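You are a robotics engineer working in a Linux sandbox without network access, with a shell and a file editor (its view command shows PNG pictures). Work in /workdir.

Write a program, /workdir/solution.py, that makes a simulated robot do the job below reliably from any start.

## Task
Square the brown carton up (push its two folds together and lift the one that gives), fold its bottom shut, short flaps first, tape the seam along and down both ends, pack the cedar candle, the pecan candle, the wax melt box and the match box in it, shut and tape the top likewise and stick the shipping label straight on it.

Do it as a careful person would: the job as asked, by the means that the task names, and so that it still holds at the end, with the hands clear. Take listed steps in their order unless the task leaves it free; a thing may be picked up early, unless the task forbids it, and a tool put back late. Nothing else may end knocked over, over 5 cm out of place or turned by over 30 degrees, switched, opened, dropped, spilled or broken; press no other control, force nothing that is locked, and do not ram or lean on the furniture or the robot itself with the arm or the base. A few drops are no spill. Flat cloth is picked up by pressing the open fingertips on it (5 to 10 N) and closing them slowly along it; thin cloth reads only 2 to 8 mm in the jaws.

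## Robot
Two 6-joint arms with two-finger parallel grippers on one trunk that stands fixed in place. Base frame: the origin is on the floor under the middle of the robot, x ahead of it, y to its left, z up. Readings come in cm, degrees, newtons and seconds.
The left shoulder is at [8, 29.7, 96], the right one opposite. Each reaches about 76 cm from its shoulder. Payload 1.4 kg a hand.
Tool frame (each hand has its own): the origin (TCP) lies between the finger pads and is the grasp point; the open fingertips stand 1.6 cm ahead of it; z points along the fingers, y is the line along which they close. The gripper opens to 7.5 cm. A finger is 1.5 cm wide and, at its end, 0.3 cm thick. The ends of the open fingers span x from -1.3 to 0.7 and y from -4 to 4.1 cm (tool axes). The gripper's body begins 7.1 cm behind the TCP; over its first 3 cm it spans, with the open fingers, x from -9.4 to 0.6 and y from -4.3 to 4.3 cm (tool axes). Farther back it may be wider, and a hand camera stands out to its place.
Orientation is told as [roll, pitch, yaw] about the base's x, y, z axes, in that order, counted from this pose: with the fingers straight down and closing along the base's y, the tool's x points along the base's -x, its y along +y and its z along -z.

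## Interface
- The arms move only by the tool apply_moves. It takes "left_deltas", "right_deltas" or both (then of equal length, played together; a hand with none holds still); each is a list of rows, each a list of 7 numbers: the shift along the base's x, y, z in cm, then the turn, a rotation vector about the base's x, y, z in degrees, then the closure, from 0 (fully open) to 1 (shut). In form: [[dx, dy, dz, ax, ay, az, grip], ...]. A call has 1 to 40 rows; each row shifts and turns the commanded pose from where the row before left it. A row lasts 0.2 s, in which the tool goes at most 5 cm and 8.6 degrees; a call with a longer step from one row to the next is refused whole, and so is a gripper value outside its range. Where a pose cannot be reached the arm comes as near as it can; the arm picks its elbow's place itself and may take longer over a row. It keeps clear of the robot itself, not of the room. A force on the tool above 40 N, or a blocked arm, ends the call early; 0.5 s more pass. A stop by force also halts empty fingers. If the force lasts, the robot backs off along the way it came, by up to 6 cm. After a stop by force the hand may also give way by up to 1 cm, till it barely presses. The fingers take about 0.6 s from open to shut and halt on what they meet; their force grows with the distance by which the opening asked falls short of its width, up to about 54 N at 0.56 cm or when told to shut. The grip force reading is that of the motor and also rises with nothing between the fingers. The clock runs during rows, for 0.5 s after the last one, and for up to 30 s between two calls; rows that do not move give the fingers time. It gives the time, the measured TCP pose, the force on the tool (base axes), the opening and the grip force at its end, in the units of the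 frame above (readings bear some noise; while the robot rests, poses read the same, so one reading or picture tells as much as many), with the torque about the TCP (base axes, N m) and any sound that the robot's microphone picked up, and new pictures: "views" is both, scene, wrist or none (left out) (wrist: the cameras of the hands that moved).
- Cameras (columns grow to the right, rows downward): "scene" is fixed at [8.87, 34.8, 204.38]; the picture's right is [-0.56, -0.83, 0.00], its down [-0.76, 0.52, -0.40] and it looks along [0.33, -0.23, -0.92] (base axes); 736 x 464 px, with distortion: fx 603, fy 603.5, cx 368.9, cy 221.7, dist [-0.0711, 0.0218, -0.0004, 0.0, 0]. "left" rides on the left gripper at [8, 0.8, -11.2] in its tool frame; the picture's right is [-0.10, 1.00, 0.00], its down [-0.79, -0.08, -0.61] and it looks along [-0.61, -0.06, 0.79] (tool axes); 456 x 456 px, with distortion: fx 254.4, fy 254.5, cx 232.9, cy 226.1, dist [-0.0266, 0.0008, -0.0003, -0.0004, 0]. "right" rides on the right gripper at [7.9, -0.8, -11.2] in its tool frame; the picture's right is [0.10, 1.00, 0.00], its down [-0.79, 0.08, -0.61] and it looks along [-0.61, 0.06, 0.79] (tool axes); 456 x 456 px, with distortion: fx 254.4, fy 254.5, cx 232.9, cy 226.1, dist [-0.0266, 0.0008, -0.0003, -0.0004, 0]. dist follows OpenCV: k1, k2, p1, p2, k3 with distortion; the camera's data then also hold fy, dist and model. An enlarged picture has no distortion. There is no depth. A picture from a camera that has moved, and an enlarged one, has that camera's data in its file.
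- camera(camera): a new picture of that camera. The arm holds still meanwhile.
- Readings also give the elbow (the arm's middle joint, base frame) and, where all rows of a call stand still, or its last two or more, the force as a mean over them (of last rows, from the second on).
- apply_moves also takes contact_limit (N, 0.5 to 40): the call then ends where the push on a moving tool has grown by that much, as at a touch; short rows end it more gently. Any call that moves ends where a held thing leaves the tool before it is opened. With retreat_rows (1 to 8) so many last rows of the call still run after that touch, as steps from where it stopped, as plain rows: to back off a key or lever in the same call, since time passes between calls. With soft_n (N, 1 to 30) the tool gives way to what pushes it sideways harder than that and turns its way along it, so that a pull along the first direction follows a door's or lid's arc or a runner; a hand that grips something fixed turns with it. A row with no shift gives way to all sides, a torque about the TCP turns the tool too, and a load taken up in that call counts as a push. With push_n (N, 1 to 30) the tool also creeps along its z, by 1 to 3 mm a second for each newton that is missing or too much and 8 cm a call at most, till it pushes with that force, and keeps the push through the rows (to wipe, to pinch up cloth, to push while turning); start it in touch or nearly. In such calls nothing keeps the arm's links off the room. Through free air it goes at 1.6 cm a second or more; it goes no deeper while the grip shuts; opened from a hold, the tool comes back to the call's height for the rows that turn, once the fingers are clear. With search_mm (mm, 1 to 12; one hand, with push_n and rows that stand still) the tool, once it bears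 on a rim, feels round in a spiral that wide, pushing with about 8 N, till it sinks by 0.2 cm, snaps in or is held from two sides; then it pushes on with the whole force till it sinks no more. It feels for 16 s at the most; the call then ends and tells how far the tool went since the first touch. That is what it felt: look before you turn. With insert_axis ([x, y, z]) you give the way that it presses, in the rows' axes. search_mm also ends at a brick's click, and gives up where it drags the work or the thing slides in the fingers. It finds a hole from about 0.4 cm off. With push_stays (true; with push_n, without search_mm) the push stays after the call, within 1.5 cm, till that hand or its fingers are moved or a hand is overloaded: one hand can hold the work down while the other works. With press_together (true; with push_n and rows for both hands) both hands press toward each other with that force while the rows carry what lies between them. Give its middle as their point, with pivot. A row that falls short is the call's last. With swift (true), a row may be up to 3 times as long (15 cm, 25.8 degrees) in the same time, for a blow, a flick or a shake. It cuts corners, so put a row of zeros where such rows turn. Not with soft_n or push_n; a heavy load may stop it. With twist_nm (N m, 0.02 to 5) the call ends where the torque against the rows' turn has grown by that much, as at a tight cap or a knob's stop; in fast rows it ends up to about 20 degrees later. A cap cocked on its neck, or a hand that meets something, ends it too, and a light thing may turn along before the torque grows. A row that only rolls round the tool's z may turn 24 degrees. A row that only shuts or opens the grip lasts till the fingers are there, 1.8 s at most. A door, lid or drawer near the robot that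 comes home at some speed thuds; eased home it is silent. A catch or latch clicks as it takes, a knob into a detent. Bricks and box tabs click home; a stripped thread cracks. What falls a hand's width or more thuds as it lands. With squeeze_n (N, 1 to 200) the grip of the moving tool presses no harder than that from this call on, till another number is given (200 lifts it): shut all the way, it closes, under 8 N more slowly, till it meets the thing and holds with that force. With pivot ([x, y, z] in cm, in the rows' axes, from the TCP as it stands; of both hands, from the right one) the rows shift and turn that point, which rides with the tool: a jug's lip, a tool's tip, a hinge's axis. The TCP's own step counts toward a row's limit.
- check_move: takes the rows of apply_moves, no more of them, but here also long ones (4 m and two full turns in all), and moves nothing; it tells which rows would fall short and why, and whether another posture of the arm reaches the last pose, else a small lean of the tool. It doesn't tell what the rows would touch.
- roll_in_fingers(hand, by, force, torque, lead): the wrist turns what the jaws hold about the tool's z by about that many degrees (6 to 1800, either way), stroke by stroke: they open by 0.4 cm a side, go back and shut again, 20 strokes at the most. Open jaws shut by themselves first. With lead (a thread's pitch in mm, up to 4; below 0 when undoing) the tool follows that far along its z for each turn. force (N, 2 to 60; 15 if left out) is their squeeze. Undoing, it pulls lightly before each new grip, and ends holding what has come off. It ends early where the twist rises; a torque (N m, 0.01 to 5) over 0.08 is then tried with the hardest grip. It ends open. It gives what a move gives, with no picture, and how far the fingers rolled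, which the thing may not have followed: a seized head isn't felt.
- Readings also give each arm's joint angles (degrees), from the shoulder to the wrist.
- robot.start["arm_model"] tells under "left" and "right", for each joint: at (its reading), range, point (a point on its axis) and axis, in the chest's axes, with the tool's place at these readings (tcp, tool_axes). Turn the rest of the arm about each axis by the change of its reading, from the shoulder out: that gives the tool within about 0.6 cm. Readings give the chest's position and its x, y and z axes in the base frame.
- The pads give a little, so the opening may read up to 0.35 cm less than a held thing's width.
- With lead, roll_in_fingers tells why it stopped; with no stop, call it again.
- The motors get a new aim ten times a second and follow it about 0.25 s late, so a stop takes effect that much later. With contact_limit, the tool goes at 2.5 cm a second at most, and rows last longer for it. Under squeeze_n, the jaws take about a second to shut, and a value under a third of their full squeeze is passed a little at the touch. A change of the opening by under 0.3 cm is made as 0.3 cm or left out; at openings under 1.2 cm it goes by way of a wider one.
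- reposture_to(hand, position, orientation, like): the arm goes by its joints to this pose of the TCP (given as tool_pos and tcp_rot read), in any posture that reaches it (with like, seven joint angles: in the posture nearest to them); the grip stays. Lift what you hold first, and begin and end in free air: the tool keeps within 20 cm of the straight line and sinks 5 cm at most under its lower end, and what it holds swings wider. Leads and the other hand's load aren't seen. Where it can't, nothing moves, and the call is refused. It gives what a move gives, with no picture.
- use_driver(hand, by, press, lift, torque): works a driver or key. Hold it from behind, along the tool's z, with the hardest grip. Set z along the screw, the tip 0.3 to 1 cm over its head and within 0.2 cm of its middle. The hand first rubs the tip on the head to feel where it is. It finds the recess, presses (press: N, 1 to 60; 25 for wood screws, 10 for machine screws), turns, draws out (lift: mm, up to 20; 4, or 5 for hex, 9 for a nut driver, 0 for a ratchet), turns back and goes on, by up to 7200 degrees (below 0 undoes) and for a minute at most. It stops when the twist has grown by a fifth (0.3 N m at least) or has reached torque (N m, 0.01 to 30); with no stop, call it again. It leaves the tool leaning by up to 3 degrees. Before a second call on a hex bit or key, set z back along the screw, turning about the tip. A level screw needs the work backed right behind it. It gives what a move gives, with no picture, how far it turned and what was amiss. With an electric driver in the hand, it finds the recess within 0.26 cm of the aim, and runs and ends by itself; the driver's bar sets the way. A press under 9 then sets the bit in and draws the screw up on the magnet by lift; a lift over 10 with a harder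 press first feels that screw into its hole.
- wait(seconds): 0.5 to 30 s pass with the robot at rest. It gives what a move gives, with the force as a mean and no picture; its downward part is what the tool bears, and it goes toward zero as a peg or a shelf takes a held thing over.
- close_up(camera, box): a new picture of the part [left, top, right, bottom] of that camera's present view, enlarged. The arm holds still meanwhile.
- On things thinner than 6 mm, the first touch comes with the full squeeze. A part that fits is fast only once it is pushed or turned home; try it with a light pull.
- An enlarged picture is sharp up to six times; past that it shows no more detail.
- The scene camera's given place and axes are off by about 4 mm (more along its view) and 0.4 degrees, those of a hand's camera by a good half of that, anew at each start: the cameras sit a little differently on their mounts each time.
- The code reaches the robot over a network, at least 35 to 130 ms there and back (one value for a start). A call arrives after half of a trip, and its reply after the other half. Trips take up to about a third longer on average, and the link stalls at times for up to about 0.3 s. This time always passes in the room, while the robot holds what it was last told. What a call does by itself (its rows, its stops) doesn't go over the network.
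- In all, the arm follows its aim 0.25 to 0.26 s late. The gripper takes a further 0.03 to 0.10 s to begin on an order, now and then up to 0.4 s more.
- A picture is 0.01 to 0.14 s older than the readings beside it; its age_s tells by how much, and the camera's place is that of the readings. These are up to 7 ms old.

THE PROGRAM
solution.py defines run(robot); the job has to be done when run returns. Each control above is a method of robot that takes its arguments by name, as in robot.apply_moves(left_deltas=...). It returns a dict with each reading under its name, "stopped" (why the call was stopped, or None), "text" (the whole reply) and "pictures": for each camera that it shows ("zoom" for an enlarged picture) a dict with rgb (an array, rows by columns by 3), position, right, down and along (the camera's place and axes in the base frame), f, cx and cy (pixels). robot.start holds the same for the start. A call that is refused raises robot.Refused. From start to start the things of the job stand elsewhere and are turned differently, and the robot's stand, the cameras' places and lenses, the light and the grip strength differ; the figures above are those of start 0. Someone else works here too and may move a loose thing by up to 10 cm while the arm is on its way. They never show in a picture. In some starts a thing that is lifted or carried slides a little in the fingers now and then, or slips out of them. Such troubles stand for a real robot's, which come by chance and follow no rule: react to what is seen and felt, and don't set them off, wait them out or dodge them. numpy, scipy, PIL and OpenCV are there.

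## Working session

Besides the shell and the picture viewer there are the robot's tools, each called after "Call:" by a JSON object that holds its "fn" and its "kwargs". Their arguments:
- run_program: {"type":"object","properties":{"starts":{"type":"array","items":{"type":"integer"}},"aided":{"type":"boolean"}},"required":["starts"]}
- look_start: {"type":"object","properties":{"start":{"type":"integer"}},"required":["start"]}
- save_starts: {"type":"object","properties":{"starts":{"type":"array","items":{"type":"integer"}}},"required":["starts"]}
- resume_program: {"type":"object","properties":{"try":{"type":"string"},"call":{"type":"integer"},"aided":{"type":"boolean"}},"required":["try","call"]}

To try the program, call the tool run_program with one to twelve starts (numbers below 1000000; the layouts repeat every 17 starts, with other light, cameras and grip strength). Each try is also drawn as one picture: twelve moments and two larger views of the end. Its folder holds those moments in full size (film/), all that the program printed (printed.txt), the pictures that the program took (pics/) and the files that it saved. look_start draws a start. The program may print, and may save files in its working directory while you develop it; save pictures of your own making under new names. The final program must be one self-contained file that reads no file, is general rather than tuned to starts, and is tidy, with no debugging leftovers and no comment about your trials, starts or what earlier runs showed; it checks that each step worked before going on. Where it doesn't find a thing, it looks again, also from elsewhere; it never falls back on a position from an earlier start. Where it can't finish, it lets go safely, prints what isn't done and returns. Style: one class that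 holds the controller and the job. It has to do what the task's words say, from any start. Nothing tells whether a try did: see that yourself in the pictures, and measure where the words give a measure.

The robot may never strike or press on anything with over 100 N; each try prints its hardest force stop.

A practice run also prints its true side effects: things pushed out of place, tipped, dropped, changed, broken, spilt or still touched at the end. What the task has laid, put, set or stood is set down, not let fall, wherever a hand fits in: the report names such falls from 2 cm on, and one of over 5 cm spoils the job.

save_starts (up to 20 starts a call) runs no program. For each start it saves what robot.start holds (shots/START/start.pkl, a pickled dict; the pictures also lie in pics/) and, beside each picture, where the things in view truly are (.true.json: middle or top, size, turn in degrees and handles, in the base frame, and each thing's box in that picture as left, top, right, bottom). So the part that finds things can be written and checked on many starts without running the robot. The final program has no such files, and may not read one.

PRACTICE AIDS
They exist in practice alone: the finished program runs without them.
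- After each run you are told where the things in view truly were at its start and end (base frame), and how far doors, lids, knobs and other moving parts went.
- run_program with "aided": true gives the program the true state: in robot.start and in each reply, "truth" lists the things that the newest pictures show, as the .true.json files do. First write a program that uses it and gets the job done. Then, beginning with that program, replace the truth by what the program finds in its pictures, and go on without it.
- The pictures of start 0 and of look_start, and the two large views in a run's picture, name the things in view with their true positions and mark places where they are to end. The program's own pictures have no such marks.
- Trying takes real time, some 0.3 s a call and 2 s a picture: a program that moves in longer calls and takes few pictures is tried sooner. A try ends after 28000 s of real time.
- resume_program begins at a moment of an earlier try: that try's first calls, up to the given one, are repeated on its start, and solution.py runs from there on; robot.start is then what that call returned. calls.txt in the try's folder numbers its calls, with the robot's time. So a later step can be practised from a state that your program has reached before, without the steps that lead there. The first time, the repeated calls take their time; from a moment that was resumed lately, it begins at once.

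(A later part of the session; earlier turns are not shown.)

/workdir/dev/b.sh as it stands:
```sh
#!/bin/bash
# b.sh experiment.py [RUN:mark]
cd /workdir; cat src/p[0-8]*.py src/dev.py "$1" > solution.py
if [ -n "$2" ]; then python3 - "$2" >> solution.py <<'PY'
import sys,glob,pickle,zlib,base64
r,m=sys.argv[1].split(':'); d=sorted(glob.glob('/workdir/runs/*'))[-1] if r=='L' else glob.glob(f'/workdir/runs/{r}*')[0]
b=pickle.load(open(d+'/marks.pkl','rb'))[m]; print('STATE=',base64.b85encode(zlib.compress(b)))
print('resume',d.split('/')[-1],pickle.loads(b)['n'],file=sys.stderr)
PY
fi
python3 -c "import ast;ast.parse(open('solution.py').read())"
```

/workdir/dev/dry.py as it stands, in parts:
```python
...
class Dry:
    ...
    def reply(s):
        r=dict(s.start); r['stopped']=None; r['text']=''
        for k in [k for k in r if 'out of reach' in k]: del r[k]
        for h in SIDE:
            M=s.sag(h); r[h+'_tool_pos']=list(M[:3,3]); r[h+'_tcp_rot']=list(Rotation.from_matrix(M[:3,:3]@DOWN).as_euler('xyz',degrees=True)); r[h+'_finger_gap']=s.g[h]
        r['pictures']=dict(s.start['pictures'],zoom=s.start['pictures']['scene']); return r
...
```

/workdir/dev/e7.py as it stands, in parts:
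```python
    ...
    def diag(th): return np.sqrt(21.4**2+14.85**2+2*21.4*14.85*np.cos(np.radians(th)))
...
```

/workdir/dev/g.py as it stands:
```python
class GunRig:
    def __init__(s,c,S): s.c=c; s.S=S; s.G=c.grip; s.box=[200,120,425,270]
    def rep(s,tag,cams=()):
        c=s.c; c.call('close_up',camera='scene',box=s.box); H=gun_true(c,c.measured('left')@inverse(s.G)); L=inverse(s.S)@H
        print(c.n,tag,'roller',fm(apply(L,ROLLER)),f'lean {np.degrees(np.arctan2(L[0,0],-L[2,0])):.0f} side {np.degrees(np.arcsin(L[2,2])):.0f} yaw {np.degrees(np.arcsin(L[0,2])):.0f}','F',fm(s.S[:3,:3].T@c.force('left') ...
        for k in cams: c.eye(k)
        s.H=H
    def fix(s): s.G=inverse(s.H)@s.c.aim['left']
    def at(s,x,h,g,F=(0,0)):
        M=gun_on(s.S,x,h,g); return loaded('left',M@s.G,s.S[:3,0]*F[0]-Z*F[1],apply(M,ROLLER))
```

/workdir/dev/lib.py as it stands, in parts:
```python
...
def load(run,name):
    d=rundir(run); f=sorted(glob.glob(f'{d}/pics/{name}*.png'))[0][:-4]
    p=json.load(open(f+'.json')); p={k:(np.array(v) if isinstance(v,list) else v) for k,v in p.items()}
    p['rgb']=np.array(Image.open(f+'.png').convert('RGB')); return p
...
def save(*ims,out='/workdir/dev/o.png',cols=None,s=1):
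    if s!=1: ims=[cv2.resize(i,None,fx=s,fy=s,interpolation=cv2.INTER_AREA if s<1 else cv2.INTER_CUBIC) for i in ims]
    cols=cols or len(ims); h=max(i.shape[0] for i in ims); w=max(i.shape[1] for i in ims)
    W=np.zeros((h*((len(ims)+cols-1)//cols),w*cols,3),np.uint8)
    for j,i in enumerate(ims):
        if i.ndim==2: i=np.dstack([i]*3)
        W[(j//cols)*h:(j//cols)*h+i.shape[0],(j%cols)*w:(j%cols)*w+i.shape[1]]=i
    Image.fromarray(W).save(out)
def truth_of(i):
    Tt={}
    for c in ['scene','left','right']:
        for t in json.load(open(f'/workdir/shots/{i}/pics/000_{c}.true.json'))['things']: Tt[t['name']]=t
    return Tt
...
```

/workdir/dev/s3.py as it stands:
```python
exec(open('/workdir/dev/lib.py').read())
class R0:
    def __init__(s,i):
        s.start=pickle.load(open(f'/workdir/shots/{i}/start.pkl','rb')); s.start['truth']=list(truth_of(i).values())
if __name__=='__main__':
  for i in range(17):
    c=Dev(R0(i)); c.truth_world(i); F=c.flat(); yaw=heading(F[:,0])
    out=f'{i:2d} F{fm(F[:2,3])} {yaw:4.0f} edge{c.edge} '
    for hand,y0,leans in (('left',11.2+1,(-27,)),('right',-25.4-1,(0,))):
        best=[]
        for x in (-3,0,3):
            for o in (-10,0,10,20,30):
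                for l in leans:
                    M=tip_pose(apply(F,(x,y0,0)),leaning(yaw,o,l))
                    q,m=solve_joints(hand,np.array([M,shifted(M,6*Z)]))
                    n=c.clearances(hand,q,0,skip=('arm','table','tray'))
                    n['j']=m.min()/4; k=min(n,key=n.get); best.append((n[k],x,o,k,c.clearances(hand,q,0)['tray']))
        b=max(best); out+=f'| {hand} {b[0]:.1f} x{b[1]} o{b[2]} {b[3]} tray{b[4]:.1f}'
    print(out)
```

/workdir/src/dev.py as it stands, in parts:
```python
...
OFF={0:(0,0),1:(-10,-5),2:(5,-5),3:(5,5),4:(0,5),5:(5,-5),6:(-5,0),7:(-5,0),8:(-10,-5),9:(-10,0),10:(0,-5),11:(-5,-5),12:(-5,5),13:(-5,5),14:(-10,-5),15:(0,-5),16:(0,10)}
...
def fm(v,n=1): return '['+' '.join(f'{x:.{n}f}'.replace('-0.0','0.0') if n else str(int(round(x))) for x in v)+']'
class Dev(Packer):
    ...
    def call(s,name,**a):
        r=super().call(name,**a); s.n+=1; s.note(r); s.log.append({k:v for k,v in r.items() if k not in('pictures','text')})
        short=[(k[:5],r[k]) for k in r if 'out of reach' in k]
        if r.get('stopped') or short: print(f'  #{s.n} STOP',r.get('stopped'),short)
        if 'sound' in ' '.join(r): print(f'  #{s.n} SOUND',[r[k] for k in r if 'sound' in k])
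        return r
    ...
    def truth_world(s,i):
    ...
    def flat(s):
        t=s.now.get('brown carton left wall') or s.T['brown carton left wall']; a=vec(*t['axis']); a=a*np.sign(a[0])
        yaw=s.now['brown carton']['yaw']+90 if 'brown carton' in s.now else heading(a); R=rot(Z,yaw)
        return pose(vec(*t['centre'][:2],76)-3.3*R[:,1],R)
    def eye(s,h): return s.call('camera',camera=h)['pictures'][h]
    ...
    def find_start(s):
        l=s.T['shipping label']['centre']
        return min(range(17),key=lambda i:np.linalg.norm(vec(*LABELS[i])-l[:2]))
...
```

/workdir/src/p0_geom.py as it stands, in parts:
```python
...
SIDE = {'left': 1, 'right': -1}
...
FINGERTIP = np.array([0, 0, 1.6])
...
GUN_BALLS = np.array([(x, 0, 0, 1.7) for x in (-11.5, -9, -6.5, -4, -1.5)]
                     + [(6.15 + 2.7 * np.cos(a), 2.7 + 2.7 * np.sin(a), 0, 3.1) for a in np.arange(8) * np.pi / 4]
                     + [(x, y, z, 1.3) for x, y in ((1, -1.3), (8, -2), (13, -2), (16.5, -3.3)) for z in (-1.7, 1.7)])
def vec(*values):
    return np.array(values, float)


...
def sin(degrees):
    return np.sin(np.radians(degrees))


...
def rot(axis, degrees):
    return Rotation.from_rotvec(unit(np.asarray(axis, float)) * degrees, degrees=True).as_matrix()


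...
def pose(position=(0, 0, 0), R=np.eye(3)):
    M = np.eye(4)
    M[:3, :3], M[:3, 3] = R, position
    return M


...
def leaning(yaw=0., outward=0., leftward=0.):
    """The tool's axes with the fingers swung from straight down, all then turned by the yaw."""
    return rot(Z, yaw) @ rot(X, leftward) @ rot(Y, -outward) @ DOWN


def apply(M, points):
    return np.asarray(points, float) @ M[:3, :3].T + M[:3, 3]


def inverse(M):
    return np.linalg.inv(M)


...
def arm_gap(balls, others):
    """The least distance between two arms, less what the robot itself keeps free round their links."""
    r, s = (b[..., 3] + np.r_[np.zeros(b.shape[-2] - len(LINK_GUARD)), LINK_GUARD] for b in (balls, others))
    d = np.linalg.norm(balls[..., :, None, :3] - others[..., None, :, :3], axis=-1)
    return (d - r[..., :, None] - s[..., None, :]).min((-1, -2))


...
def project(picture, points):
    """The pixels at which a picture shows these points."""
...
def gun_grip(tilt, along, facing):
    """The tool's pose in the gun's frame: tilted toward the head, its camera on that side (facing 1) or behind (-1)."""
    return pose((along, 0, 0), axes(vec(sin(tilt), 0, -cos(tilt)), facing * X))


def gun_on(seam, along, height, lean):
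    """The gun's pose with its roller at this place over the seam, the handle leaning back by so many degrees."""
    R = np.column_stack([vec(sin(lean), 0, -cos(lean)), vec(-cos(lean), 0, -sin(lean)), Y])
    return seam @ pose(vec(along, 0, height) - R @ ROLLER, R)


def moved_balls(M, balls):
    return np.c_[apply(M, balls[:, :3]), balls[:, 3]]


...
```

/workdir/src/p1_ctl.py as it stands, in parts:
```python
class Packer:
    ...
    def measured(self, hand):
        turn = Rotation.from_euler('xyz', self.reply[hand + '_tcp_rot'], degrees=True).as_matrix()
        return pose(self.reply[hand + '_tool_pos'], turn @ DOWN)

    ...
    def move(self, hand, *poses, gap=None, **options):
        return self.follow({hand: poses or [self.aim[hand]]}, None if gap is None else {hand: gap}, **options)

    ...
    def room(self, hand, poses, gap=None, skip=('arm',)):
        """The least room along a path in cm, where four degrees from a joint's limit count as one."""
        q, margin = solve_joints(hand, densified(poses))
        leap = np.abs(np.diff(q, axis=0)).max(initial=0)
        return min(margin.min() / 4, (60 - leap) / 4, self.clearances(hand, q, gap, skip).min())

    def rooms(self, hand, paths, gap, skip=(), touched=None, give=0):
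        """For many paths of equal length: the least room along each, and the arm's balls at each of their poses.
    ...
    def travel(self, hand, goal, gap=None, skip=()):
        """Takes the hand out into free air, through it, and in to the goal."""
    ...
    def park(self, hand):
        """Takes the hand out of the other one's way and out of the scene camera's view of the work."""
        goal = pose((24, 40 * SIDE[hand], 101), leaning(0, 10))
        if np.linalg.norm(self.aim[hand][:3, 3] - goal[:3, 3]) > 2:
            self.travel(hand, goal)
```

View /workdir/dev/o.png

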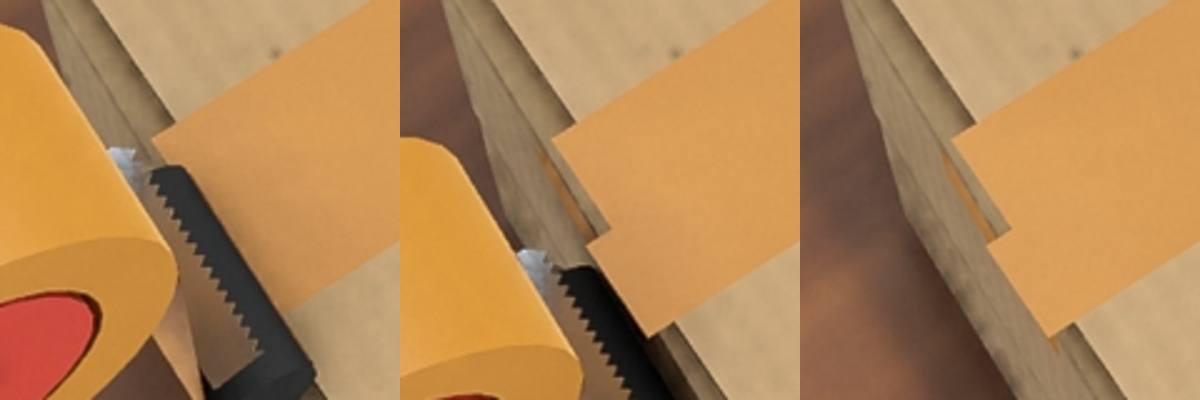

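```bash
cd /workdir; cat > dev/s5.py <<'E'
exec(open('/workdir/dev/s3.py').read().split("if __name__")[0])
first=[(-15,-4.5,10),(-12.05,-4.5,10),(-12.05,0,8),(-10.85,1.2,0),(-6,1.2,-15)]
far=[(-2,1.2,-35),(4,1.2,-45),(10.85,1.2,-55),(12.05,-4.5,-55),(14,-5,-30)]
St=np.array([(s,l,t,a,r) for s in (0,3,6,8.5) for l in (-5.5,-2.5,0) for t in (0,15,30,45) for a in range(0,360,30) for r in range(0,360,45) if t or not a],float)
Rh=Rotation.from_euler('ZYZ',np.c_[St[:,3],180-St[:,2],St[:,4]],degrees=True).as_matrix()
Mh=np.zeros((len(St),4,4)); Mh[:,:3,:3]=Rh; Mh[:,:3,3]=np.c_[St[:,:2],0*St[:,0]]-Rh@FINGERTIP; Mh[:,3,3]=1
i=int(sys.argv[1]); tilt=float(sys.argv[2]); G=gun_grip(tilt,-1.5,1)
c=Dev(R0(i)); c.truth_world(i); del c.world['gun']; c.load['left']=moved_balls(inverse(G),GUN_BALLS); ox,oy=OFF[i]
for top in (93.7,86.6):
  if top<90:
    for k in [k for k in c.world if k.startswith('item')]: del c.world[k]
  for x in (ox+38,ox+44,ox+50):
    out=f'top{top} x{x}:'
    for az in (20,35,50,65,80):
        best=[]
        for y in (oy-10,oy-5,oy):
            S=pose((x,y,top),rot(Z,az))
            r1,b1=c.rooms('left',[[gun_on(S,*w)@G for w in first]],2,give=6); r2,_=c.rooms('left',[[gun_on(S,*w)@G for w in far]],2,give=6)
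            if min(r1[0],r2[0])<-2: best.append((min(r1[0],r2[0]),y,r1[0],r2[0],-9,St[0])); continue
            rh,bh=c.rooms('right',(S@Mh)[:,None],0,give=6); live=np.where(rh>0)[0]
            if not len(live): continue
            g=np.minimum(rh[live],arm_gap(bh[live],b1[0][None]).min(1)); k=g.argmax()
            best.append((min(r1[0],r2[0],g[k]),y,r1[0],r2[0],g[k],St[live[k]]))
        b=max(best,key=lambda b:b[0]); out+=f' |{az} y{b[1]} {b[2]:.1f} {b[3]:.1f} {b[4]:.1f}'+(fm(b[5][:4],0) if b[0]>.5 else '')
    print(out)
E
(python3 dev/s5.py 5 25 > /tmp/a5 &  python3 dev/s5.py 1 25 > /tmp/a1; wait); cat /tmp/a5 /tmp/a1
```

```text
top93.7 x43: |20 y-10 3.6 -44.2 -9.0 |35 y-5 5.2 -9.4 -9.0 |50 y-5 5.0 6.1 -2.1 |65 y-5 -2.2 9.0 -9.0 |80 y-5 -27.8 9.0 -9.0
top93.7 x49: |20 y-10 6.4 -65.7 -9.0 |35 y-10 7.2 -30.2 -9.0 |50 y-5 7.1 3.5 -2.5 |65 y-5 -7.8 9.0 -9.0 |80 y-5 -33.1 9.0 -9.0
top93.7 x55: |20 y-10 -8.8 -87.5 -9.0 |35 y-10 -2.7 -51.3 -9.0 |50 y-5 4.3 -17.0 -9.0 |65 y-5 -15.9 9.0 -9.0 |80 y-5 -40.9 9.0 -9.0
top86.6 x43: |20 y-10 -0.9 -35.5 -9.0 |35 y-5 2.1 0.3 2.3 |50 y-5 4.8 4.3 -1.9 |65 y-5 4.5 4.3 -5.1 |80 y-5 -17.0 4.3 -9.0
top86.6 x49: |20 y-10 4.8 -57.7 -9.0 |35 y-5 4.8 -21.4 -9.0 |50 y-5 4.8 4.3 -2.5 |65 y-5 3.9 4.3 -4.9 |80 y-5 -22.8 4.3 -9.0
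top86.6 x55: |20 y-10 4.8 -80.1 -9.0 |35 y-5 4.8 -43.3 -9.0 |50 y-5 4.8 -8.2 -9.0 |65 y-5 -4.3 4.3 -9.0 |80 y-5 -31.1 4.3 -9.0
top93.7 x28: |20 y-10 -5.0 3.5 -9.0 |35 y-15 -4.4 6.9 -9.0 |50 y-10 -3.0 8.1 -9.0 |65 y-5 -2.2 7.7 -9.0 |80 y-5 -27.2 4.2 -9.0
top93.7 x34: |20 y-10 -0.1 -12.5 -9.0 |35 y-10 -0.3 5.2 0.7 |50 y-5 0.7 6.2 -1.3 |65 y-5 0.2 8.9 -4.8 |80 y-5 -25.0 6.0 -9.0
top93.7 x40: |20 y-10 2.7 -33.5 -9.0 |35 y-5 3.5 0.8 2.2[0 -6 45 30] |50 y-5 3.9 6.1 -1.9 |65 y-5 -0.7 9.0 -5.1 |80 y-5 -26.1 8.6 -9.0
top86.6 x28: |20 y-10 -5.0 3.5 -9.0 |35 y-15 -4.8 4.3 -9.0 |50 y-15 -4.8 4.3 -9.0 |65 y-5 -2.5 4.3 -9.0 |80 y-5 -15.7 0.6 -9.0
top86.6 x34: |20 y-10 -4.8 -2.6 -9.0 |35 y-10 -4.3 4.3 -9.0 |50 y-15 -2.2 4.3 -9.0 |65 y-5 1.1 4.3 -3.5 |80 y-5 -13.7 3.2 -9.0
top86.6 x40: |20 y-10 -2.9 -24.5 -9.0 |35 y-5 -0.8 0.9 3.0 |50 y-5 3.6 4.3 -1.0 |65 y-5 3.3 4.3 -4.6 |80 y-5 -15.1 4.3 -9.0
```

```bash
cd /workdir; sed -i 's/^St=.*/St=np.array([(s,l,t,a,r) for s in (-9,-5,0,5) for l in (-5.5,) for t in (0,15,30,45,60) for a in range(-60,121,20) for r in range(0,360,45) if t or not a],float)/; s/for az in (20,35,50,65,80)/for az in (30,38,46,54)/; s/for x in (ox+38,ox+44,ox+50)/for x in ((44,48) if ox>0 else (38,42))/; s/for y in (oy-10,oy-5,oy)/for y in (oy-6,oy-2,oy+2)/; s/(10.85,1.2,-55),(12.05,-4.5,-55)/(10.85,1.2,-50),(12.05,-4.5,-50)/' dev/s5.py; for t in 10 25; do (python3 dev/s5.py 5 $t > /tmp/a5 &  python3 dev/s5.py 1 $t > /tmp/a1; wait); echo tilt $t; cat /tmp/a5 /tmp/a1; done
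```

```text
tilt 10
top93.7 x44: |30 y-3 5.3 5.0 4.3[0 -6 60 40] |38 y-3 5.7 6.5 2.8[-9 -6 60 60] |46 y-3 5.4 8.0 2.6[-9 -6 60 40] |54 y-3 5.5 9.0 1.3[-9 -6 45 40]
top93.7 x48: |30 y-3 8.5 -8.0 -9.0 |38 y-3 7.9 6.4 2.7[-9 -6 60 60] |46 y-3 7.3 8.0 2.6[-9 -6 60 40] |54 y-7 6.0 9.0 1.1[-9 -6 60 20]
top86.6 x44: |30 y-7 2.0 4.3 4.3[0 -6 60 40] |38 y-3 2.7 4.3 3.8[0 -6 60 40] |46 y-3 3.1 4.3 2.6[-9 -6 60 40] |54 y-3 3.8 4.3 2.3[-9 -6 45 40]
top86.6 x48: |30 y-3 4.8 0.1 4.3 |38 y-3 4.8 4.3 2.8[-9 -6 60 60] |46 y-7 4.8 4.3 2.6[-9 -6 60 40] |54 y-3 4.8 4.3 2.3[-9 -6 45 40]
top93.7 x38: |30 y-7 2.2 6.2 4.2[0 -6 60 40] |38 y-3 2.2 6.5 3.4[0 -6 60 40] |46 y-3 2.1 8.1 2.6[-9 -6 60 40] |54 y-3 2.3 9.0 2.1[-9 -6 45 40]
top93.7 x42: |30 y-3 4.0 5.0 4.3[0 -6 60 40] |38 y-3 4.7 6.5 2.8[0 -6 60 40] |46 y-3 4.5 8.0 2.6[-9 -6 60 40] |54 y-3 4.5 9.0 1.6[-9 -6 45 40]
top86.6 x38: |30 y-3 -3.1 4.3 -9.0 |38 y-11 -2.0 4.3 2.6 |46 y-11 0.3 4.3 1.0 |54 y-7 0.9 4.3 1.0[-9 -6 45 40]
top86.6 x42: |30 y-7 -0.0 0.9 4.3 |38 y-7 1.3 3.0 2.7[-9 -6 45 60] |46 y-3 1.6 4.3 2.6[-9 -6 60 40] |54 y-3 2.2 4.3 2.6[-9 -6 45 40]
tilt 25
top93.7 x44: |30 y-7 5.3 -22.2 -9.0 |38 y-7 5.2 -4.9 -9.0 |46 y-3 5.7 5.8 2.6[-9 -6 60 40] |54 y-3 5.8 7.1 0.7[-9 -6 60 20]
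top93.7 x48: |30 y-7 7.6 -36.0 -9.0 |38 y-7 7.3 -18.5 -9.0 |46 y-7 6.7 -1.4 1.2 |54 y-3 7.1 7.1 0.7[-9 -6 60 20]
top86.6 x44: |30 y-7 2.0 -12.1 -9.0 |38 y-3 3.9 4.3 3.7[0 -6 60 40] |46 y-3 4.8 4.3 2.6[-9 -6 60 40] |54 y-3 4.8 4.3 1.5[-9 -6 45 40]
top86.6 x48: |30 y-7 4.8 -26.5 -9.0 |38 y-7 4.8 -8.4 -9.0 |46 y-3 4.8 4.3 2.6[-9 -6 60 40] |54 y-3 4.8 4.3 1.0[-9 -6 45 40]
top93.7 x38: |30 y-7 2.3 -1.9 3.9 |38 y-3 2.5 4.6 3.0[0 -6 60 40] |46 y-3 2.8 5.8 2.6[-9 -6 60 40] |54 y-3 3.2 7.1 0.7[-9 -6 60 20]
top93.7 x42: |30 y-7 4.0 -15.4 -9.0 |38 y-7 4.2 1.7 2.6[-9 -6 60 40] |46 y-3 4.7 5.8 2.6[-9 -6 60 40] |54 y-3 5.0 7.1 0.7[-9 -6 60 20]
top86.6 x38: |30 y-7 -3.1 3.2 -9.0 |38 y-11 -2.0 4.3 1.7 |46 y-7 0.3 4.3 1.9 |54 y-3 3.0 4.3 2.3[-9 -6 45 40]
top86.6 x42: |30 y-7 -0.0 -4.9 -9.0 |38 y-11 1.9 2.2 2.6[-9 -6 60 40] |46 y-3 4.3 4.3 2.6[-9 -6 60 40] |54 y-3 4.7 4.3 1.8[-9 -6 45 40]
```

```bash
cd /workdir; cat dev/g.py > dev/e23.py; cat >> dev/e23.py <<'E'
def experiment(c):
    K=c.K(); S=K@pose((0,0,-5.28),np.diag([1.,-1,-1])); r=GunRig(c,S); at=r.at
    r.rep('over'); r.fix(); c.move('left',at(1,3,-55),step=.7); r.rep('near'); r.fix()
    for s,l,side,yaw in ((-2,2.4,0,0),(.5,1.7,0,0),(3,0,14,0),(5.5,0,0,16),(8,0,7,0)):
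        S1=S@pose((s,l,1.2),rot(X,side)@rot(Z,yaw)); r.S=S1; h=2.5*sin(side)
        c.move('left',at(0,2.5,-55),step=.8); r.S=S; r.rep('  '); r.fix(); r.S=S1
        c.move('left',at(0,h,-55),at(0,h,-55,(0,6)),at(1,h,-55,(1,6)),step=.5,hold=1); r.S=S; r.rep('dab',['right']); r.S=S1
        c.move('left',at(1,2.5,-55),step=.8,hold=0)
    r.S=S; c.move('left',at(11,3,-55),step=.8); r.rep('end',['right'])
E
dev/b.sh dev/e23.py 048:over; python3 dev/dry.py 5 | sed 's/l:carton[^ ]* [a-z]*\( -\?1\)\?=[-0-9.]*//g' | cut -c1-900
```

```text
191:arms=1.3 | 193:     | 196:    | 199:     | 202:     | 205:    | 208:    | 211:      | 214:     | 217:    | 220:    (36 calls)resume 048_start5 187
```

Call:
{"fn": "resume_program", "kwargs": {"try": "048_start5", "call": 187, "aided": true}}

```text
start 5: the program ran to its end; ended at 383 s after 36 calls; force stops 0; side effects: order carton front bottom is still touched; order gun is still touched; picture: runs/051_start5/film.png
truly, at the start (base frame, cm): brown carton middle [46.2, 3.0, 76.2], turned -92.0 degrees; cedar candle middle [62.0, 29.4, 78.3], turned -91.0 degrees; brown carton inside top [41.7, 3.2, 83.6], turned -92.0 degrees; pecan candle middle [54.0, 20.6, 78.3], turned -91.0 degrees; wax melt box middle [62.0, 20.4, 77.8], turned -91.0 degrees; match box middle [54.0, 29.7, 77.5], turned -91.0 degrees; shipping label middle [49.3, -35.9, 83.5], turned -118.0 degrees; brown carton back bottom flap middle [36.8, -11.1, 77.1], turned to 0.0 degrees (shut 90.0, open 0.0); brown carton back wall middle [45.6, -11.5, 77.1], turned to 178.0 degrees (shut 90.0, open 0.0); brown carton front bottom flap middle [37.5, 3.4, 76.2], turned to 0.0 degrees (shut 90.0, open 0.0); brown carton left bottom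 flap middle [38.0, 6.6, 76.8], turned to 0.0 degrees (shut 90.0, open 0.0); brown carton left wall middle [46.3, 6.3, 76.8], turned to 2.0 degrees (shut 90.0, open 0.0); brown carton back top flap middle [54.3, -11.8, 77.1], turned to 0.0 degrees (shut 90.0, open 0.0); brown carton front top flap middle [55.0, 2.6, 76.2], turned to 0.0 degrees (shut 90.0, open 0.0); brown carton left top flap middle [54.7, 5.9, 76.8], turned to 0.0 degrees (shut 90.0, open 0.0); teal t-shirt middle [49.1, 63.9, 79.1], its own corners (two of the hem, then the upper outer ends) [[45.9, 62.8, 76.9], [48.5, 62.2, 76.1], [54.9, 55.3, 76.1], [46.4, 73.9, 76.2]], the middle of its top edge [53.4, 65.6, 76.2], 21% lying open
truly, at the end (base frame, cm): brown carton middle [44.0, -1.2, 88.4], turned -95.0 degrees; cedar candle middle [64.9, 27.9, 78.3], turned -99.0 degrees; brown carton inside top [51.4, -1.8, 92.9], turned -95.0 degrees; pecan candle middle [55.9, 20.1, 78.3], turned -99.0 degrees; wax melt box middle [63.8, 18.9, 77.8], turned -99.0 degrees; shipping label middle [49.3, -35.9, 83.5], turned -118.0 degrees; brown carton right bottom flap middle [50.9, -9.2, 92.9], turned to 92.1 degrees (shut 90.0, open 0.0); red tape gun middle [53.7, 17.6, 108.6], turned -96.0 degrees; brown carton right wall middle [50.5, -12.8, 88.4], turned to 87.3 degrees (shut 90.0, open 0.0); brown carton front bottom flap middle [47.7, -1.5, 93.4], turned to 90.4 degrees (shut 90.0, open 0.0); brown carton back bottom flap middle [55.0, -2.8, 93.5], turned to 90.0 degrees (shut 90.0, open 0.0); brown carton back wall middle [58.7, -3.1, 88.4], turned to 92.7 degrees (shut 90.0, open 0.0); brown carton left bottom flap middle [51.8, 4.8, 93.0], turned to 91.3 degrees (shut 90.0, open 0.0); brown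 carton front top flap middle [43.9, -1.2, 79.6], turned to -1.7 degrees (shut 90.0, open 0.0); brown carton left wall middle [52.2, 8.5, 88.4], turned to 87.3 degrees (shut 90.0, open 0.0); brown carton left top flap middle [52.2, 8.5, 80.0], turned to -0.0 degrees (shut 90.0, open 0.0)
truly, parts that move: brown carton back bottom flap turns from 90 (shut) to 0 (open) degrees: 0 at the start, 0 to 90.4 on the way, 90 at the end; brown carton back wall turns from 90 (shut) to 0 (open) degrees: 178 at the start, 92.7 to 178 on the way, 92.7 at the end; brown carton front bottom flap turns from 90 (shut) to 0 (open) degrees: 0 at the start, 0 to 90.4 on the way, 90.4 at the end; brown carton left bottom flap turns from 90 (shut) to 0 (open) degrees: 0 at the start, 0 to 91.3 on the way, 91.3 at the end; brown carton left wall turns from 90 (shut) to 0 (open) degrees: 2 at the start, 2 to 87.3 on the way, 87.3 at the end; brown carton back top flap turns from 90 (shut) to 0 (open) degrees: 0 at the start, 0 to 0 on the way, 0 at the end; brown carton front top flap turns from 90 (shut) to 0 (open) degrees: 0 at the start, -1.8 to 0 on the way, -1.7 at the end; brown carton left top flap turns from 90 (shut) to 0 (open) degrees: 0 at the start, 0 to 0 on the way, -0 at the end
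188 over roller [3.7 -8.4 6.3] lean -26 side -9 yaw -10 F [0 -2 -6] [2 -18 4] bb=89 fb=90 ft=-2 lb=91 rb=92 w=87 K[51.4 -2.1 88.4] x85 
190 near roller [1.7 0.0 3.6] lean -55 side -0 yaw -0 F [-1 -3 -4] [2 -17 3] bb=89 fb=90 ft=-2 lb=91 rb=92 w=87 K[51.4 -2.1 88.4] x85 
192    roller [-1.6 2.1 4.1] lean -55 side -1 yaw 0 F [0 -3 -4] [2 -18 4] bb=89 fb=90 ft=-2 lb=91 rb=92 w=87 K[51.4 -2.1 88.4] x85 
194 dab roller [-1.5 2.7 1.1] lean -56 side 0 yaw -1 F [-1 0 2] [1 -18 2] bb=89 fb=90 ft=-2 lb=91 rb=92 w=87 K[51.4 -2.1 88.4] x85 
198    roller [-0.1 2.0 4.0] lean -57 side 0 yaw -1 F [1 2 -6] [1 -18 2] bb=89 fb=90 ft=-2 lb=91 rb=92 w=87 K[51.4 -2.1 88.4] x85 
200 dab roller [1.2 2.0 1.2] lean -55 side -0 yaw 1 F [-1 0 2] [1 -18 1] bb=89 fb=90 ft=-2 lb=91 rb=92 w=87 K[51.4 -2.1 88.4] x85 
204    roller [2.9 -0.6 4.0] lean -55 side 13 yaw 1 F [-1 3 -6] [1 -18 2] bb=89 fb=90 ft=-2 lb=91 rb=92 w=87 K[51.4 -2.2 88.4] x85 
206 dab roller [4.2 1.2 1.5] lean -58 side 19 yaw 3 F [0 1 -1] [2 -12 0] bb=90 fb=90 ft=-2 lb=91 rb=92 w=87 K[51.4 -2.1 88.4] x85 
210    roller [5.2 1.3 3.7] lean -56 side 5 yaw -12 F [1 -3 -2] [2 -12 1] bb=89 fb=90 ft=-2 lb=91 rb=92 w=87 K[51.4 -2.1 88.4] x85 
212 dab roller [6.0 0.3 1.1] lean -54 side -1 yaw -16 F [-1 -2 2] [1 -13 0] bb=90 fb=90 ft=-2 lb=91 rb=92 w=87 K[51.4 -2.1 88.4] x85 
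216    roller [7.7 0.2 3.9] lean -55 side 6 yaw 0 F [-1 2 -5] [2 -12 1] bb=90 fb=90 ft=-2 lb=91 rb=92 w=87 K[51.4 -2.1 88.4] x85 
218 dab roller [9.5 -0.2 1.2] lean -54 side 7 yaw 0 F [-1 1 2] [2 -12 1] bb=90 fb=90 ft=-2 lb=91 rb=92 w=87 K[51.4 -2.1 88.4] x85 
222 end roller [11.1 -0.4 2.8] lean -55 side 1 yaw 0 F [0 -3 -3] [1 -12 1] bb=90 fb=90 ft=-2 lb=91 rb=92 w=87 K[51.4 -2.1 88.4] x85
```

```bash
cd /workdir; python3 - <<'E'
from PIL import Image; import glob
z=sorted(glob.glob('runs/051*/pics/*right*.png'))[-6:]; y=sorted(glob.glob('runs/051*/pics/*zoom*.png'))
W=Image.new('RGB',(1200,600))
for i,x in enumerate([y[-10],y[-8],y[-6],y[-4],y[-2],y[-1]]): W.paste(Image.open(x).crop((330,60,730,360)),(i%3*400,i//3*300))
W.save('dev/o.png')
E
```

```text
(no output)
```

View /workdir/dev/o.png

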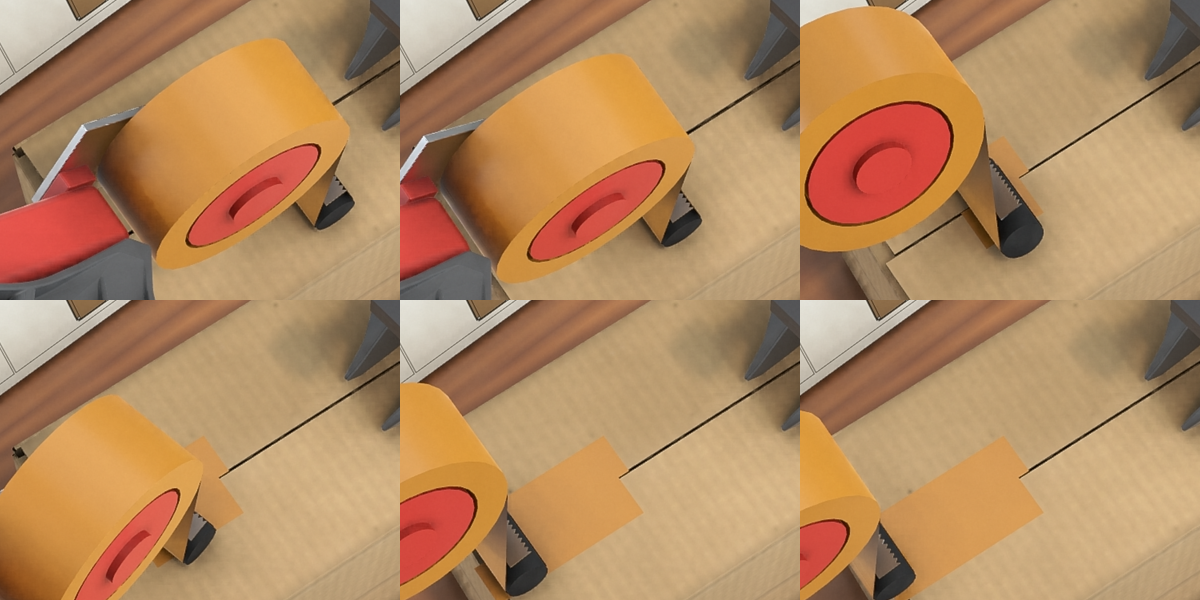

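```bash
cd /workdir; ls shots | sort -n | tr '\n' ' '; python3 - <<'E'
from PIL import Image; import glob
W=Image.new('RGB',(1500,1400))
for i in range(17):
    im=Image.open(glob.glob(f'shots/{i}/pics/*scene.png')[0]).crop((60,20,680,464)).resize((375,269),Image.LANCZOS); W.paste(im,(i%4*375,i//4*269))
W.crop((0,0,1500,1345)).save('dev/o.png')
E
```

```text
0 1 2 3 4 5 6 7 8 9 10 11 12 13 14 15 16 
```

View /workdir/dev/o.png

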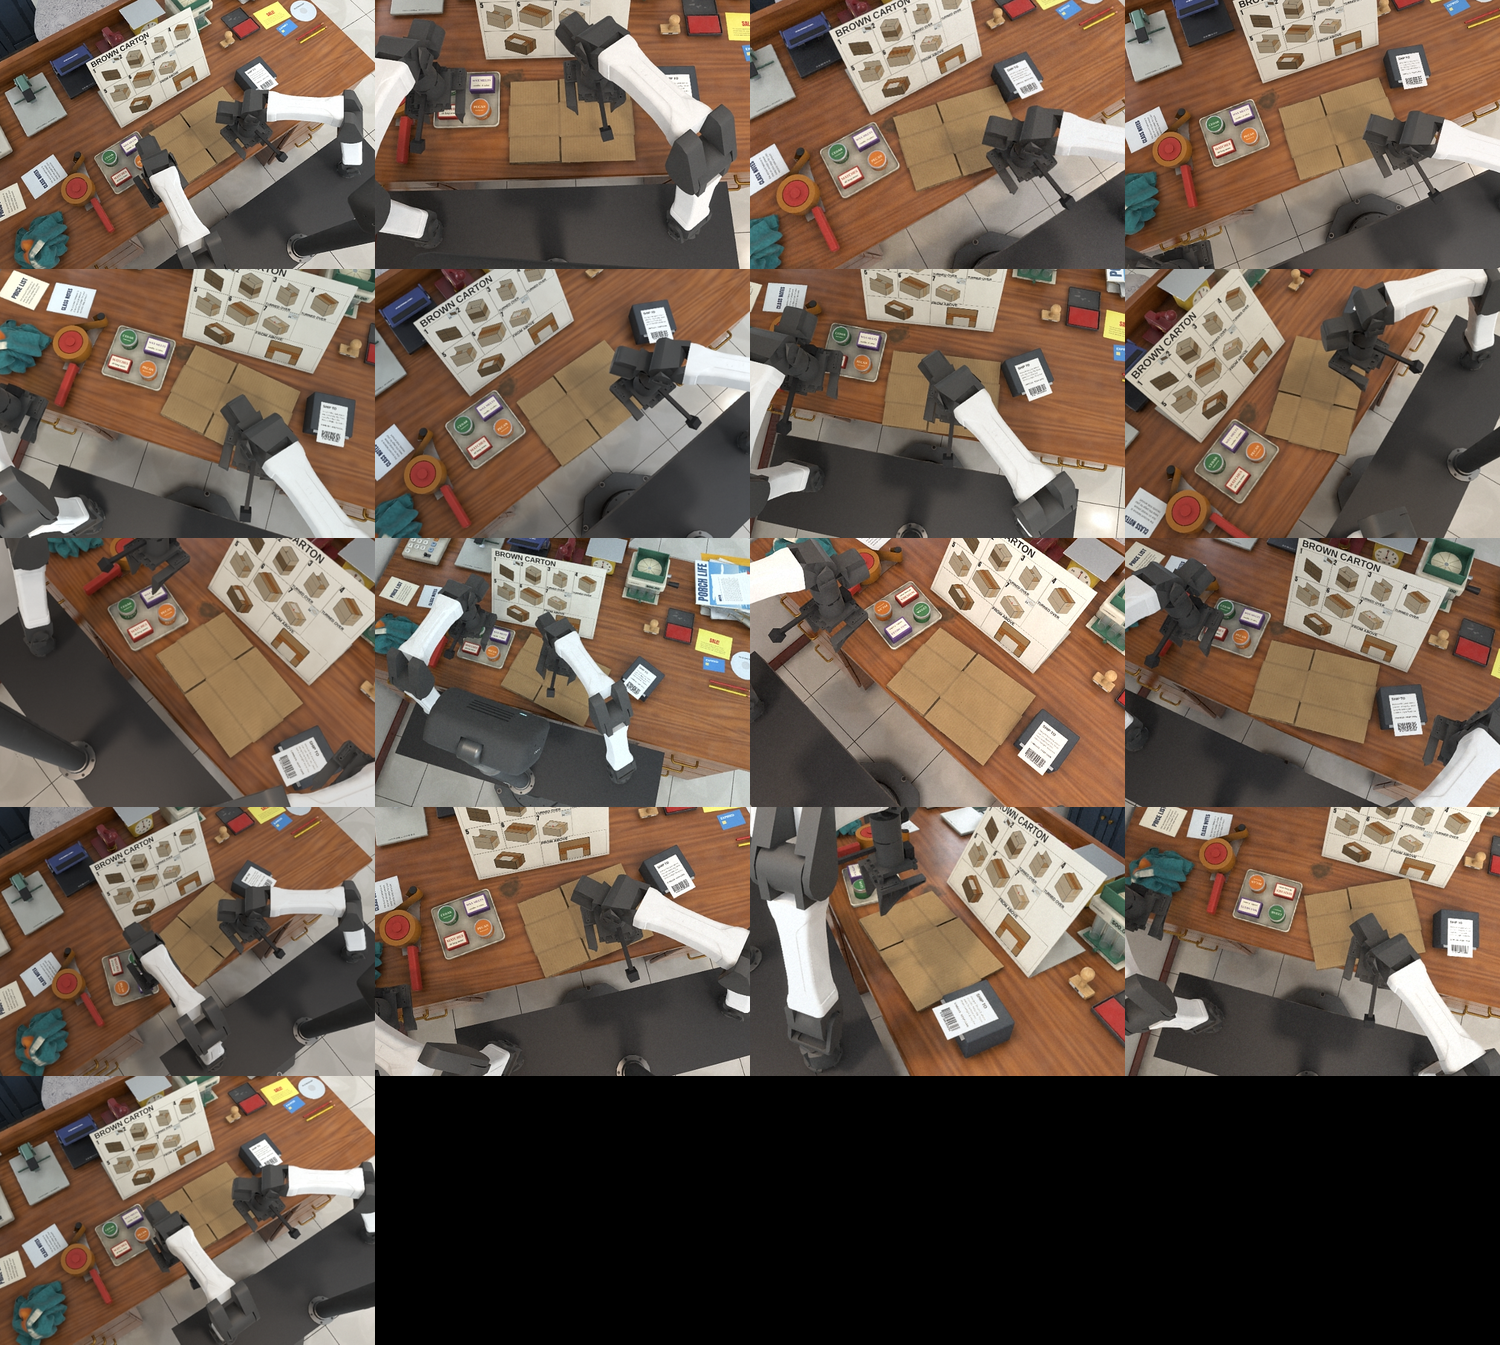

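```bash
cd /workdir; sed -n 20,60p dev/lib.py; python3 - <<'E'
import json,glob,cv2
print(cv2.__version__, hasattr(cv2,'SIFT_create'))
for f in ('shots/0/pics/000_right.true.json',):
    t=json.load(open(f)); t=t if isinstance(t,list) else t.get('things',t)
    for x in t[:6]: print(x)
import pickle,numpy as np
for i in range(17):
    p=pickle.load(open(f'shots/{i}/start.pkl','rb'))['pictures']['scene']; print(i,np.round(p['position']).astype(int),np.round(p['along'],2),int(p['f']),p['rgb'].shape[:2],end=' | ')
E
```

```text
                if y%grid==0: cv2.circle(im,(int((y1-y)*k),int((x1-x)*k)),1,(0,255,255),-1)
        for y in range(int(np.ceil(y0)),int(y1)+1):
            if y%grid==0: cv2.putText(im,str(y),(int((y1-y)*k)-7,10),0,.35,(255,255,0))
    return im
def save(*ims,out='/workdir/dev/o.png',cols=None,s=1):
    if s!=1: ims=[cv2.resize(i,None,fx=s,fy=s,interpolation=cv2.INTER_AREA if s<1 else cv2.INTER_CUBIC) for i in ims]
    cols=cols or len(ims); h=max(i.shape[0] for i in ims); w=max(i.shape[1] for i in ims)
    W=np.zeros((h*((len(ims)+cols-1)//cols),w*cols,3),np.uint8)
    for j,i in enumerate(ims):
        if i.ndim==2: i=np.dstack([i]*3)
        W[(j//cols)*h:(j//cols)*h+i.shape[0],(j%cols)*w:(j%cols)*w+i.shape[1]]=i
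    Image.fromarray(W).save(out)
def truth_of(i):
    Tt={}
    for c in ['scene','left','right']:
        for t in json.load(open(f'/workdir/shots/{i}/pics/000_{c}.true.json'))['things']: Tt[t['name']]=t
    return Tt
OFF={0:(0,0),1:(-10,-5),2:(5,-5),3:(5,5),4:(0,5),5:(5,-5),6:(-5,0),7:(-5,0),8:(-10,-5),9:(-10,0),10:(0,-5),11:(-5,-5),12:(-5,5),13:(-5,5),14:(-10,-5),15:(0,-5),16:(0,10)}
4.12.0 True
{'name': 'brown carton', 'centre': [46.5, 7.2, 76.2], 'size': [21.0, 10.1, 0.4], 'yaw': -90.0, 'tilt': 0, 'foot_top_z': [76.0, 76.3]}
{'name': 'cedar candle', 'centre': [57.5, 34.5, 78.3], 'size': [5.4, 5.4, 3.8], 'yaw': -90.0, 'tilt': 0, 'foot_top_z': [76.4, 80.2], 'box': [408, 298, 431, 331]}
{'name': 'brown carton inside', 'top': [42.0, 7.2, 83.6], 'size': [19.8, 13.3], 'yaw': -90.0}
{'name': 'pecan candle', 'centre': [49.7, 25.5, 78.3], 'size': [5.4, 5.4, 3.8], 'yaw': -90.0, 'tilt': 0, 'foot_top_z': [76.4, 80.2], 'box': [374, 264, 409, 294]}
{'name': 'wax melt box', 'centre': [57.7, 25.5, 77.8], 'size': [7.0, 4.8, 2.8], 'yaw': -90.0, 'tilt': 0, 'foot_top_z': [76.4, 79.2]}
{'name': 'match box', 'centre': [49.5, 34.6, 77.5], 'size': [6.6, 4.0, 2.2], 'yaw': -90.0, 'tilt': 0, 'foot_top_z': [76.4, 78.6], 'box': [407, 269, 459, 297]}
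0 [  9  35 204] [ 0.33 -0.23 -0.92] 603 (464, 736) | 1 [  6  -2 175] [ 0.29 -0.01 -0.96] 597 (464, 736) | 2 [ 22  21 182] [ 0.32 -0.19 -0.93] 603 (464, 736) | 3 [ 27  21 184] [ 0.22 -0.09 -0.97] 563 (464, 736) | 4 [ 19  10 181] [ 0.26  0.08 -0.96] 599 (464, 736) | 5 [ 26  21 186] [ 0.24 -0.19 -0.95] 603 (464, 736) | 6 [ 19  -3 179] [ 0.18  0.03 -0.98] 540 (464, 736) | 7 [ 17  40 179] [ 0.23 -0.35 -0.91] 603 (464, 736) | 8 [  7 -25 172] [ 0.26  0.29 -0.92] 603 (464, 736) | 9 [ -8 -13 208] [ 0.36  0.1  -0.93] 603 (464, 736) | 10 [ 21 -22 176] [ 0.28  0.27 -0.92] 603 (464, 736) | 11 [ 10 -19 178] [ 0.34  0.15 -0.93] 584 (464, 736) | 12 [  8  38 207] [ 0.3  -0.21 -0.93] 603 (464, 736) | 13 [ 16  14 184] [ 0.2  -0.05 -0.98] 603 (464, 736) | 14 [ 11 -65 149] [ 0.32  0.62 -0.72] 603 (464, 736) | 15 [ 20   5 184] [ 0.18  0.05 -0.98] 566 (464, 736) | 16 [  9  42 205] [ 0.33 -0.2  -0.92] 603 (464, 736) | 
```

Call:
{"fn": "save_starts", "kwargs": {"starts": [17,18,19,20,21,22,23,24,25,26,27,28,29,30,31,32,33,34,35,36]}}

```text
shots/17: start.pkl, pics/000_scene.true.json, pics/000_right.true.json, pics/000_left.true.json
shots/18: start.pkl, pics/000_scene.true.json, pics/000_right.true.json, pics/000_left.true.json
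shots/19: start.pkl, pics/000_scene.true.json, pics/000_right.true.json, pics/000_left.true.json
shots/20: start.pkl, pics/000_scene.true.json, pics/000_right.true.json, pics/000_left.true.json
shots/21: start.pkl, pics/000_scene.true.json, pics/000_right.true.json, pics/000_left.true.json
shots/22: start.pkl, pics/000_scene.true.json, pics/000_right.true.json, pics/000_left.true.json
shots/23: start.pkl, pics/000_scene.true.json, pics/000_right.true.json, pics/000_left.true.json
shots/24: start.pkl, pics/000_scene.true.json, pics/000_right.true.json, pics/000_left.true.json
shots/25: start.pkl, pics/000_scene.true.json, pics/000_right.true.json, pics/000_left.true.json
shots/26: start.pkl, pics/000_scene.true.json, pics/000_right.true.json, pics/000_left.true.json
shots/27: start.pkl, pics/000_scene.true.json, pics/000_right.true.json, pics/000_left.true.json
shots/28: start.pkl, pics/000_scene.true.json, pics/000_right.true.json, pics/000_left.true.json
shots/29: start.pkl, pics/000_scene.true.json, pics/000_right.true.json, pics/000_left.true.json
shots/30: start.pkl, pics/000_scene.true.json, pics/000_right.true.json, pics/000_left.true.json
shots/31: start.pkl, pics/000_scene.true.json, pics/000_right.true.json, pics/000_left.true.json
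shots/32: start.pkl, pics/000_scene.true.json, pics/000_right.true.json, pics/000_left.true.json
shots/33: start.pkl, pics/000_scene.true.json, pics/000_right.true.json, pics/000_left.true.json
shots/34: start.pkl, pics/000_scene.true.json, pics/000_right.true.json, pics/000_left.true.json
shots/35: start.pkl, pics/000_scene.true.json, pics/000_right.true.json, pics/000_left.true.json
shots/36: start.pkl, pics/000_scene.true.json, pics/000_right.true.json, pics/000_left.true.json
```

```bash
cd /workdir; python3 - <<'E'
exec(open('dev/lib.py').read())
for i in range(17,37):
    s=pickle.load(open(f'shots/{i}/start.pkl','rb')); p=s['pictures']['scene']; T=truth_of(i); T0=truth_of(i%17)
    same=np.linalg.norm(vec(*T['shipping label']['centre'])-T0['shipping label']['centre']) if 'shipping label' in T and 'shipping label' in T0 else -1
    print(i,fm(p['position'],0),int(p['f']),f'd{same:.0f}',fm(s['left_tool_pos'],0),end=' | ')
print(); print({k:(v if k!='rgb' else 0) for k,v in s['pictures']['left'].items()})
E
```

```text
17 [25 14 176] 545 d0 [32 30 98] | 18 [4 28 179] 603 d0 [23 50 97] | 19 [14 58 165] 430 d0 [23 50 97] | 20 [23 22 182] 564 d0 [20 52 98] | 21 [19 18 181] 603 d0 [20 52 98] | 22 [18 -6 186] 488 d0 [23 49 97] | 23 [17 -22 177] 578 d0 [30 26 98] | 24 [17 1 185] 579 d0 [21 51 97] | 25 [10 -8 174] 603 d0 [30 15 101] | 26 [-16 8 206] 603 d0 [32 29 98] | 27 [25 22 182] 603 d0 [23 50 97] | 28 [3 9 182] 603 d0 [23 49 103] | 29 [16 38 177] 603 d0 [19 53 98] | 30 [17 20 183] 603 d0 [19 53 98] | 31 [5 14 174] 598 d0 [27 19 103] | 32 [4 -61 147] 603 d0 [23 49 101] | 33 [19 41 178] 603 d0 [17 53 97] | 34 [22 30 181] 603 d0 [22 51 97] | 35 [8 -18 176] 603 d0 [32 22 98] | 36 [16 28 180] 603 d0 [23 50 102] | 
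{'position': array([ 15.44,  50.54, 113.66]), 'right': array([0.09, 1.  , 0.02]), 'down': array([ 0.79, -0.09,  0.61]), 'along': array([ 0.61, -0.04, -0.79]), 'f': 254.4, 'cx': 232.9, 'cy': 226.1, 'fy': 254.5, 'dist': array([-0.03,  0.  , -0.  , -0.  ,  0.  ]), 'model': 'radial', 'age_s': 0.035, 'rgb': 0}
```

```bash
cd /workdir; cat > dev/e24.py <<'E'
def experiment(c):
    i=c.find_start(); c.truth_world(i); c.world['carton']=(c.flat()@pose((0,-7,.5)),vec(13,19,.7))
    c.park('left'); c.park('right'); sc=c.eye('scene')
    for p in ((48,-20,76),(48,5,76),(48,30,76),(48,50,76)):
        u=project(sc,p); b=[int(v) for v in (max(0,u[0]-140),max(0,u[1]-110),min(735,u[0]+140),min(463,u[1]+110))]
        if b[2]>b[0]+20 and b[3]>b[1]+20: c.call('close_up',camera='scene',box=b)
    rng=np.random.default_rng(1); out=[]
    for h in SIDE:
        n=0
        while n<22:
            R=leaning(0,rng.uniform(-10,70),rng.uniform(-55,55))@rot(Z,rng.uniform(-110,110))
            M=pose((rng.uniform(30,55),SIDE[h]*rng.uniform(-12,35),rng.uniform(88,105)),R)
            look=R@vec(-.61,0,.79); cam=apply(M,(8,0,-11.2)); hit=cam+look*(76-cam[2])/min(look[2],-1e-3)
            if look[2]>-.6 or not(42<hit[0]<62 and -25<hit[1]<40) or c.room(h,[M,M],0)<3: continue
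            c.travel(h,M,gap=0); pic=c.eye(h); out.append((h,c.measured(h),c.reply[h+'_joint angles'],pic,c.aim[h])); n+=1
        c.park(h)
    if not c.dry: pickle.dump(out,open('cal.pkl','wb'))
E
dev/b.sh dev/e24.py; time python3 dev/dry.py 5 | cut -c1-900;  python3 dev/dry.py 22 | cut -c1-900
```

```text
clear (101 calls)
clear (101 calls)
real	0m4.732s
user	0m4.395s
sys	0m0.489s
```

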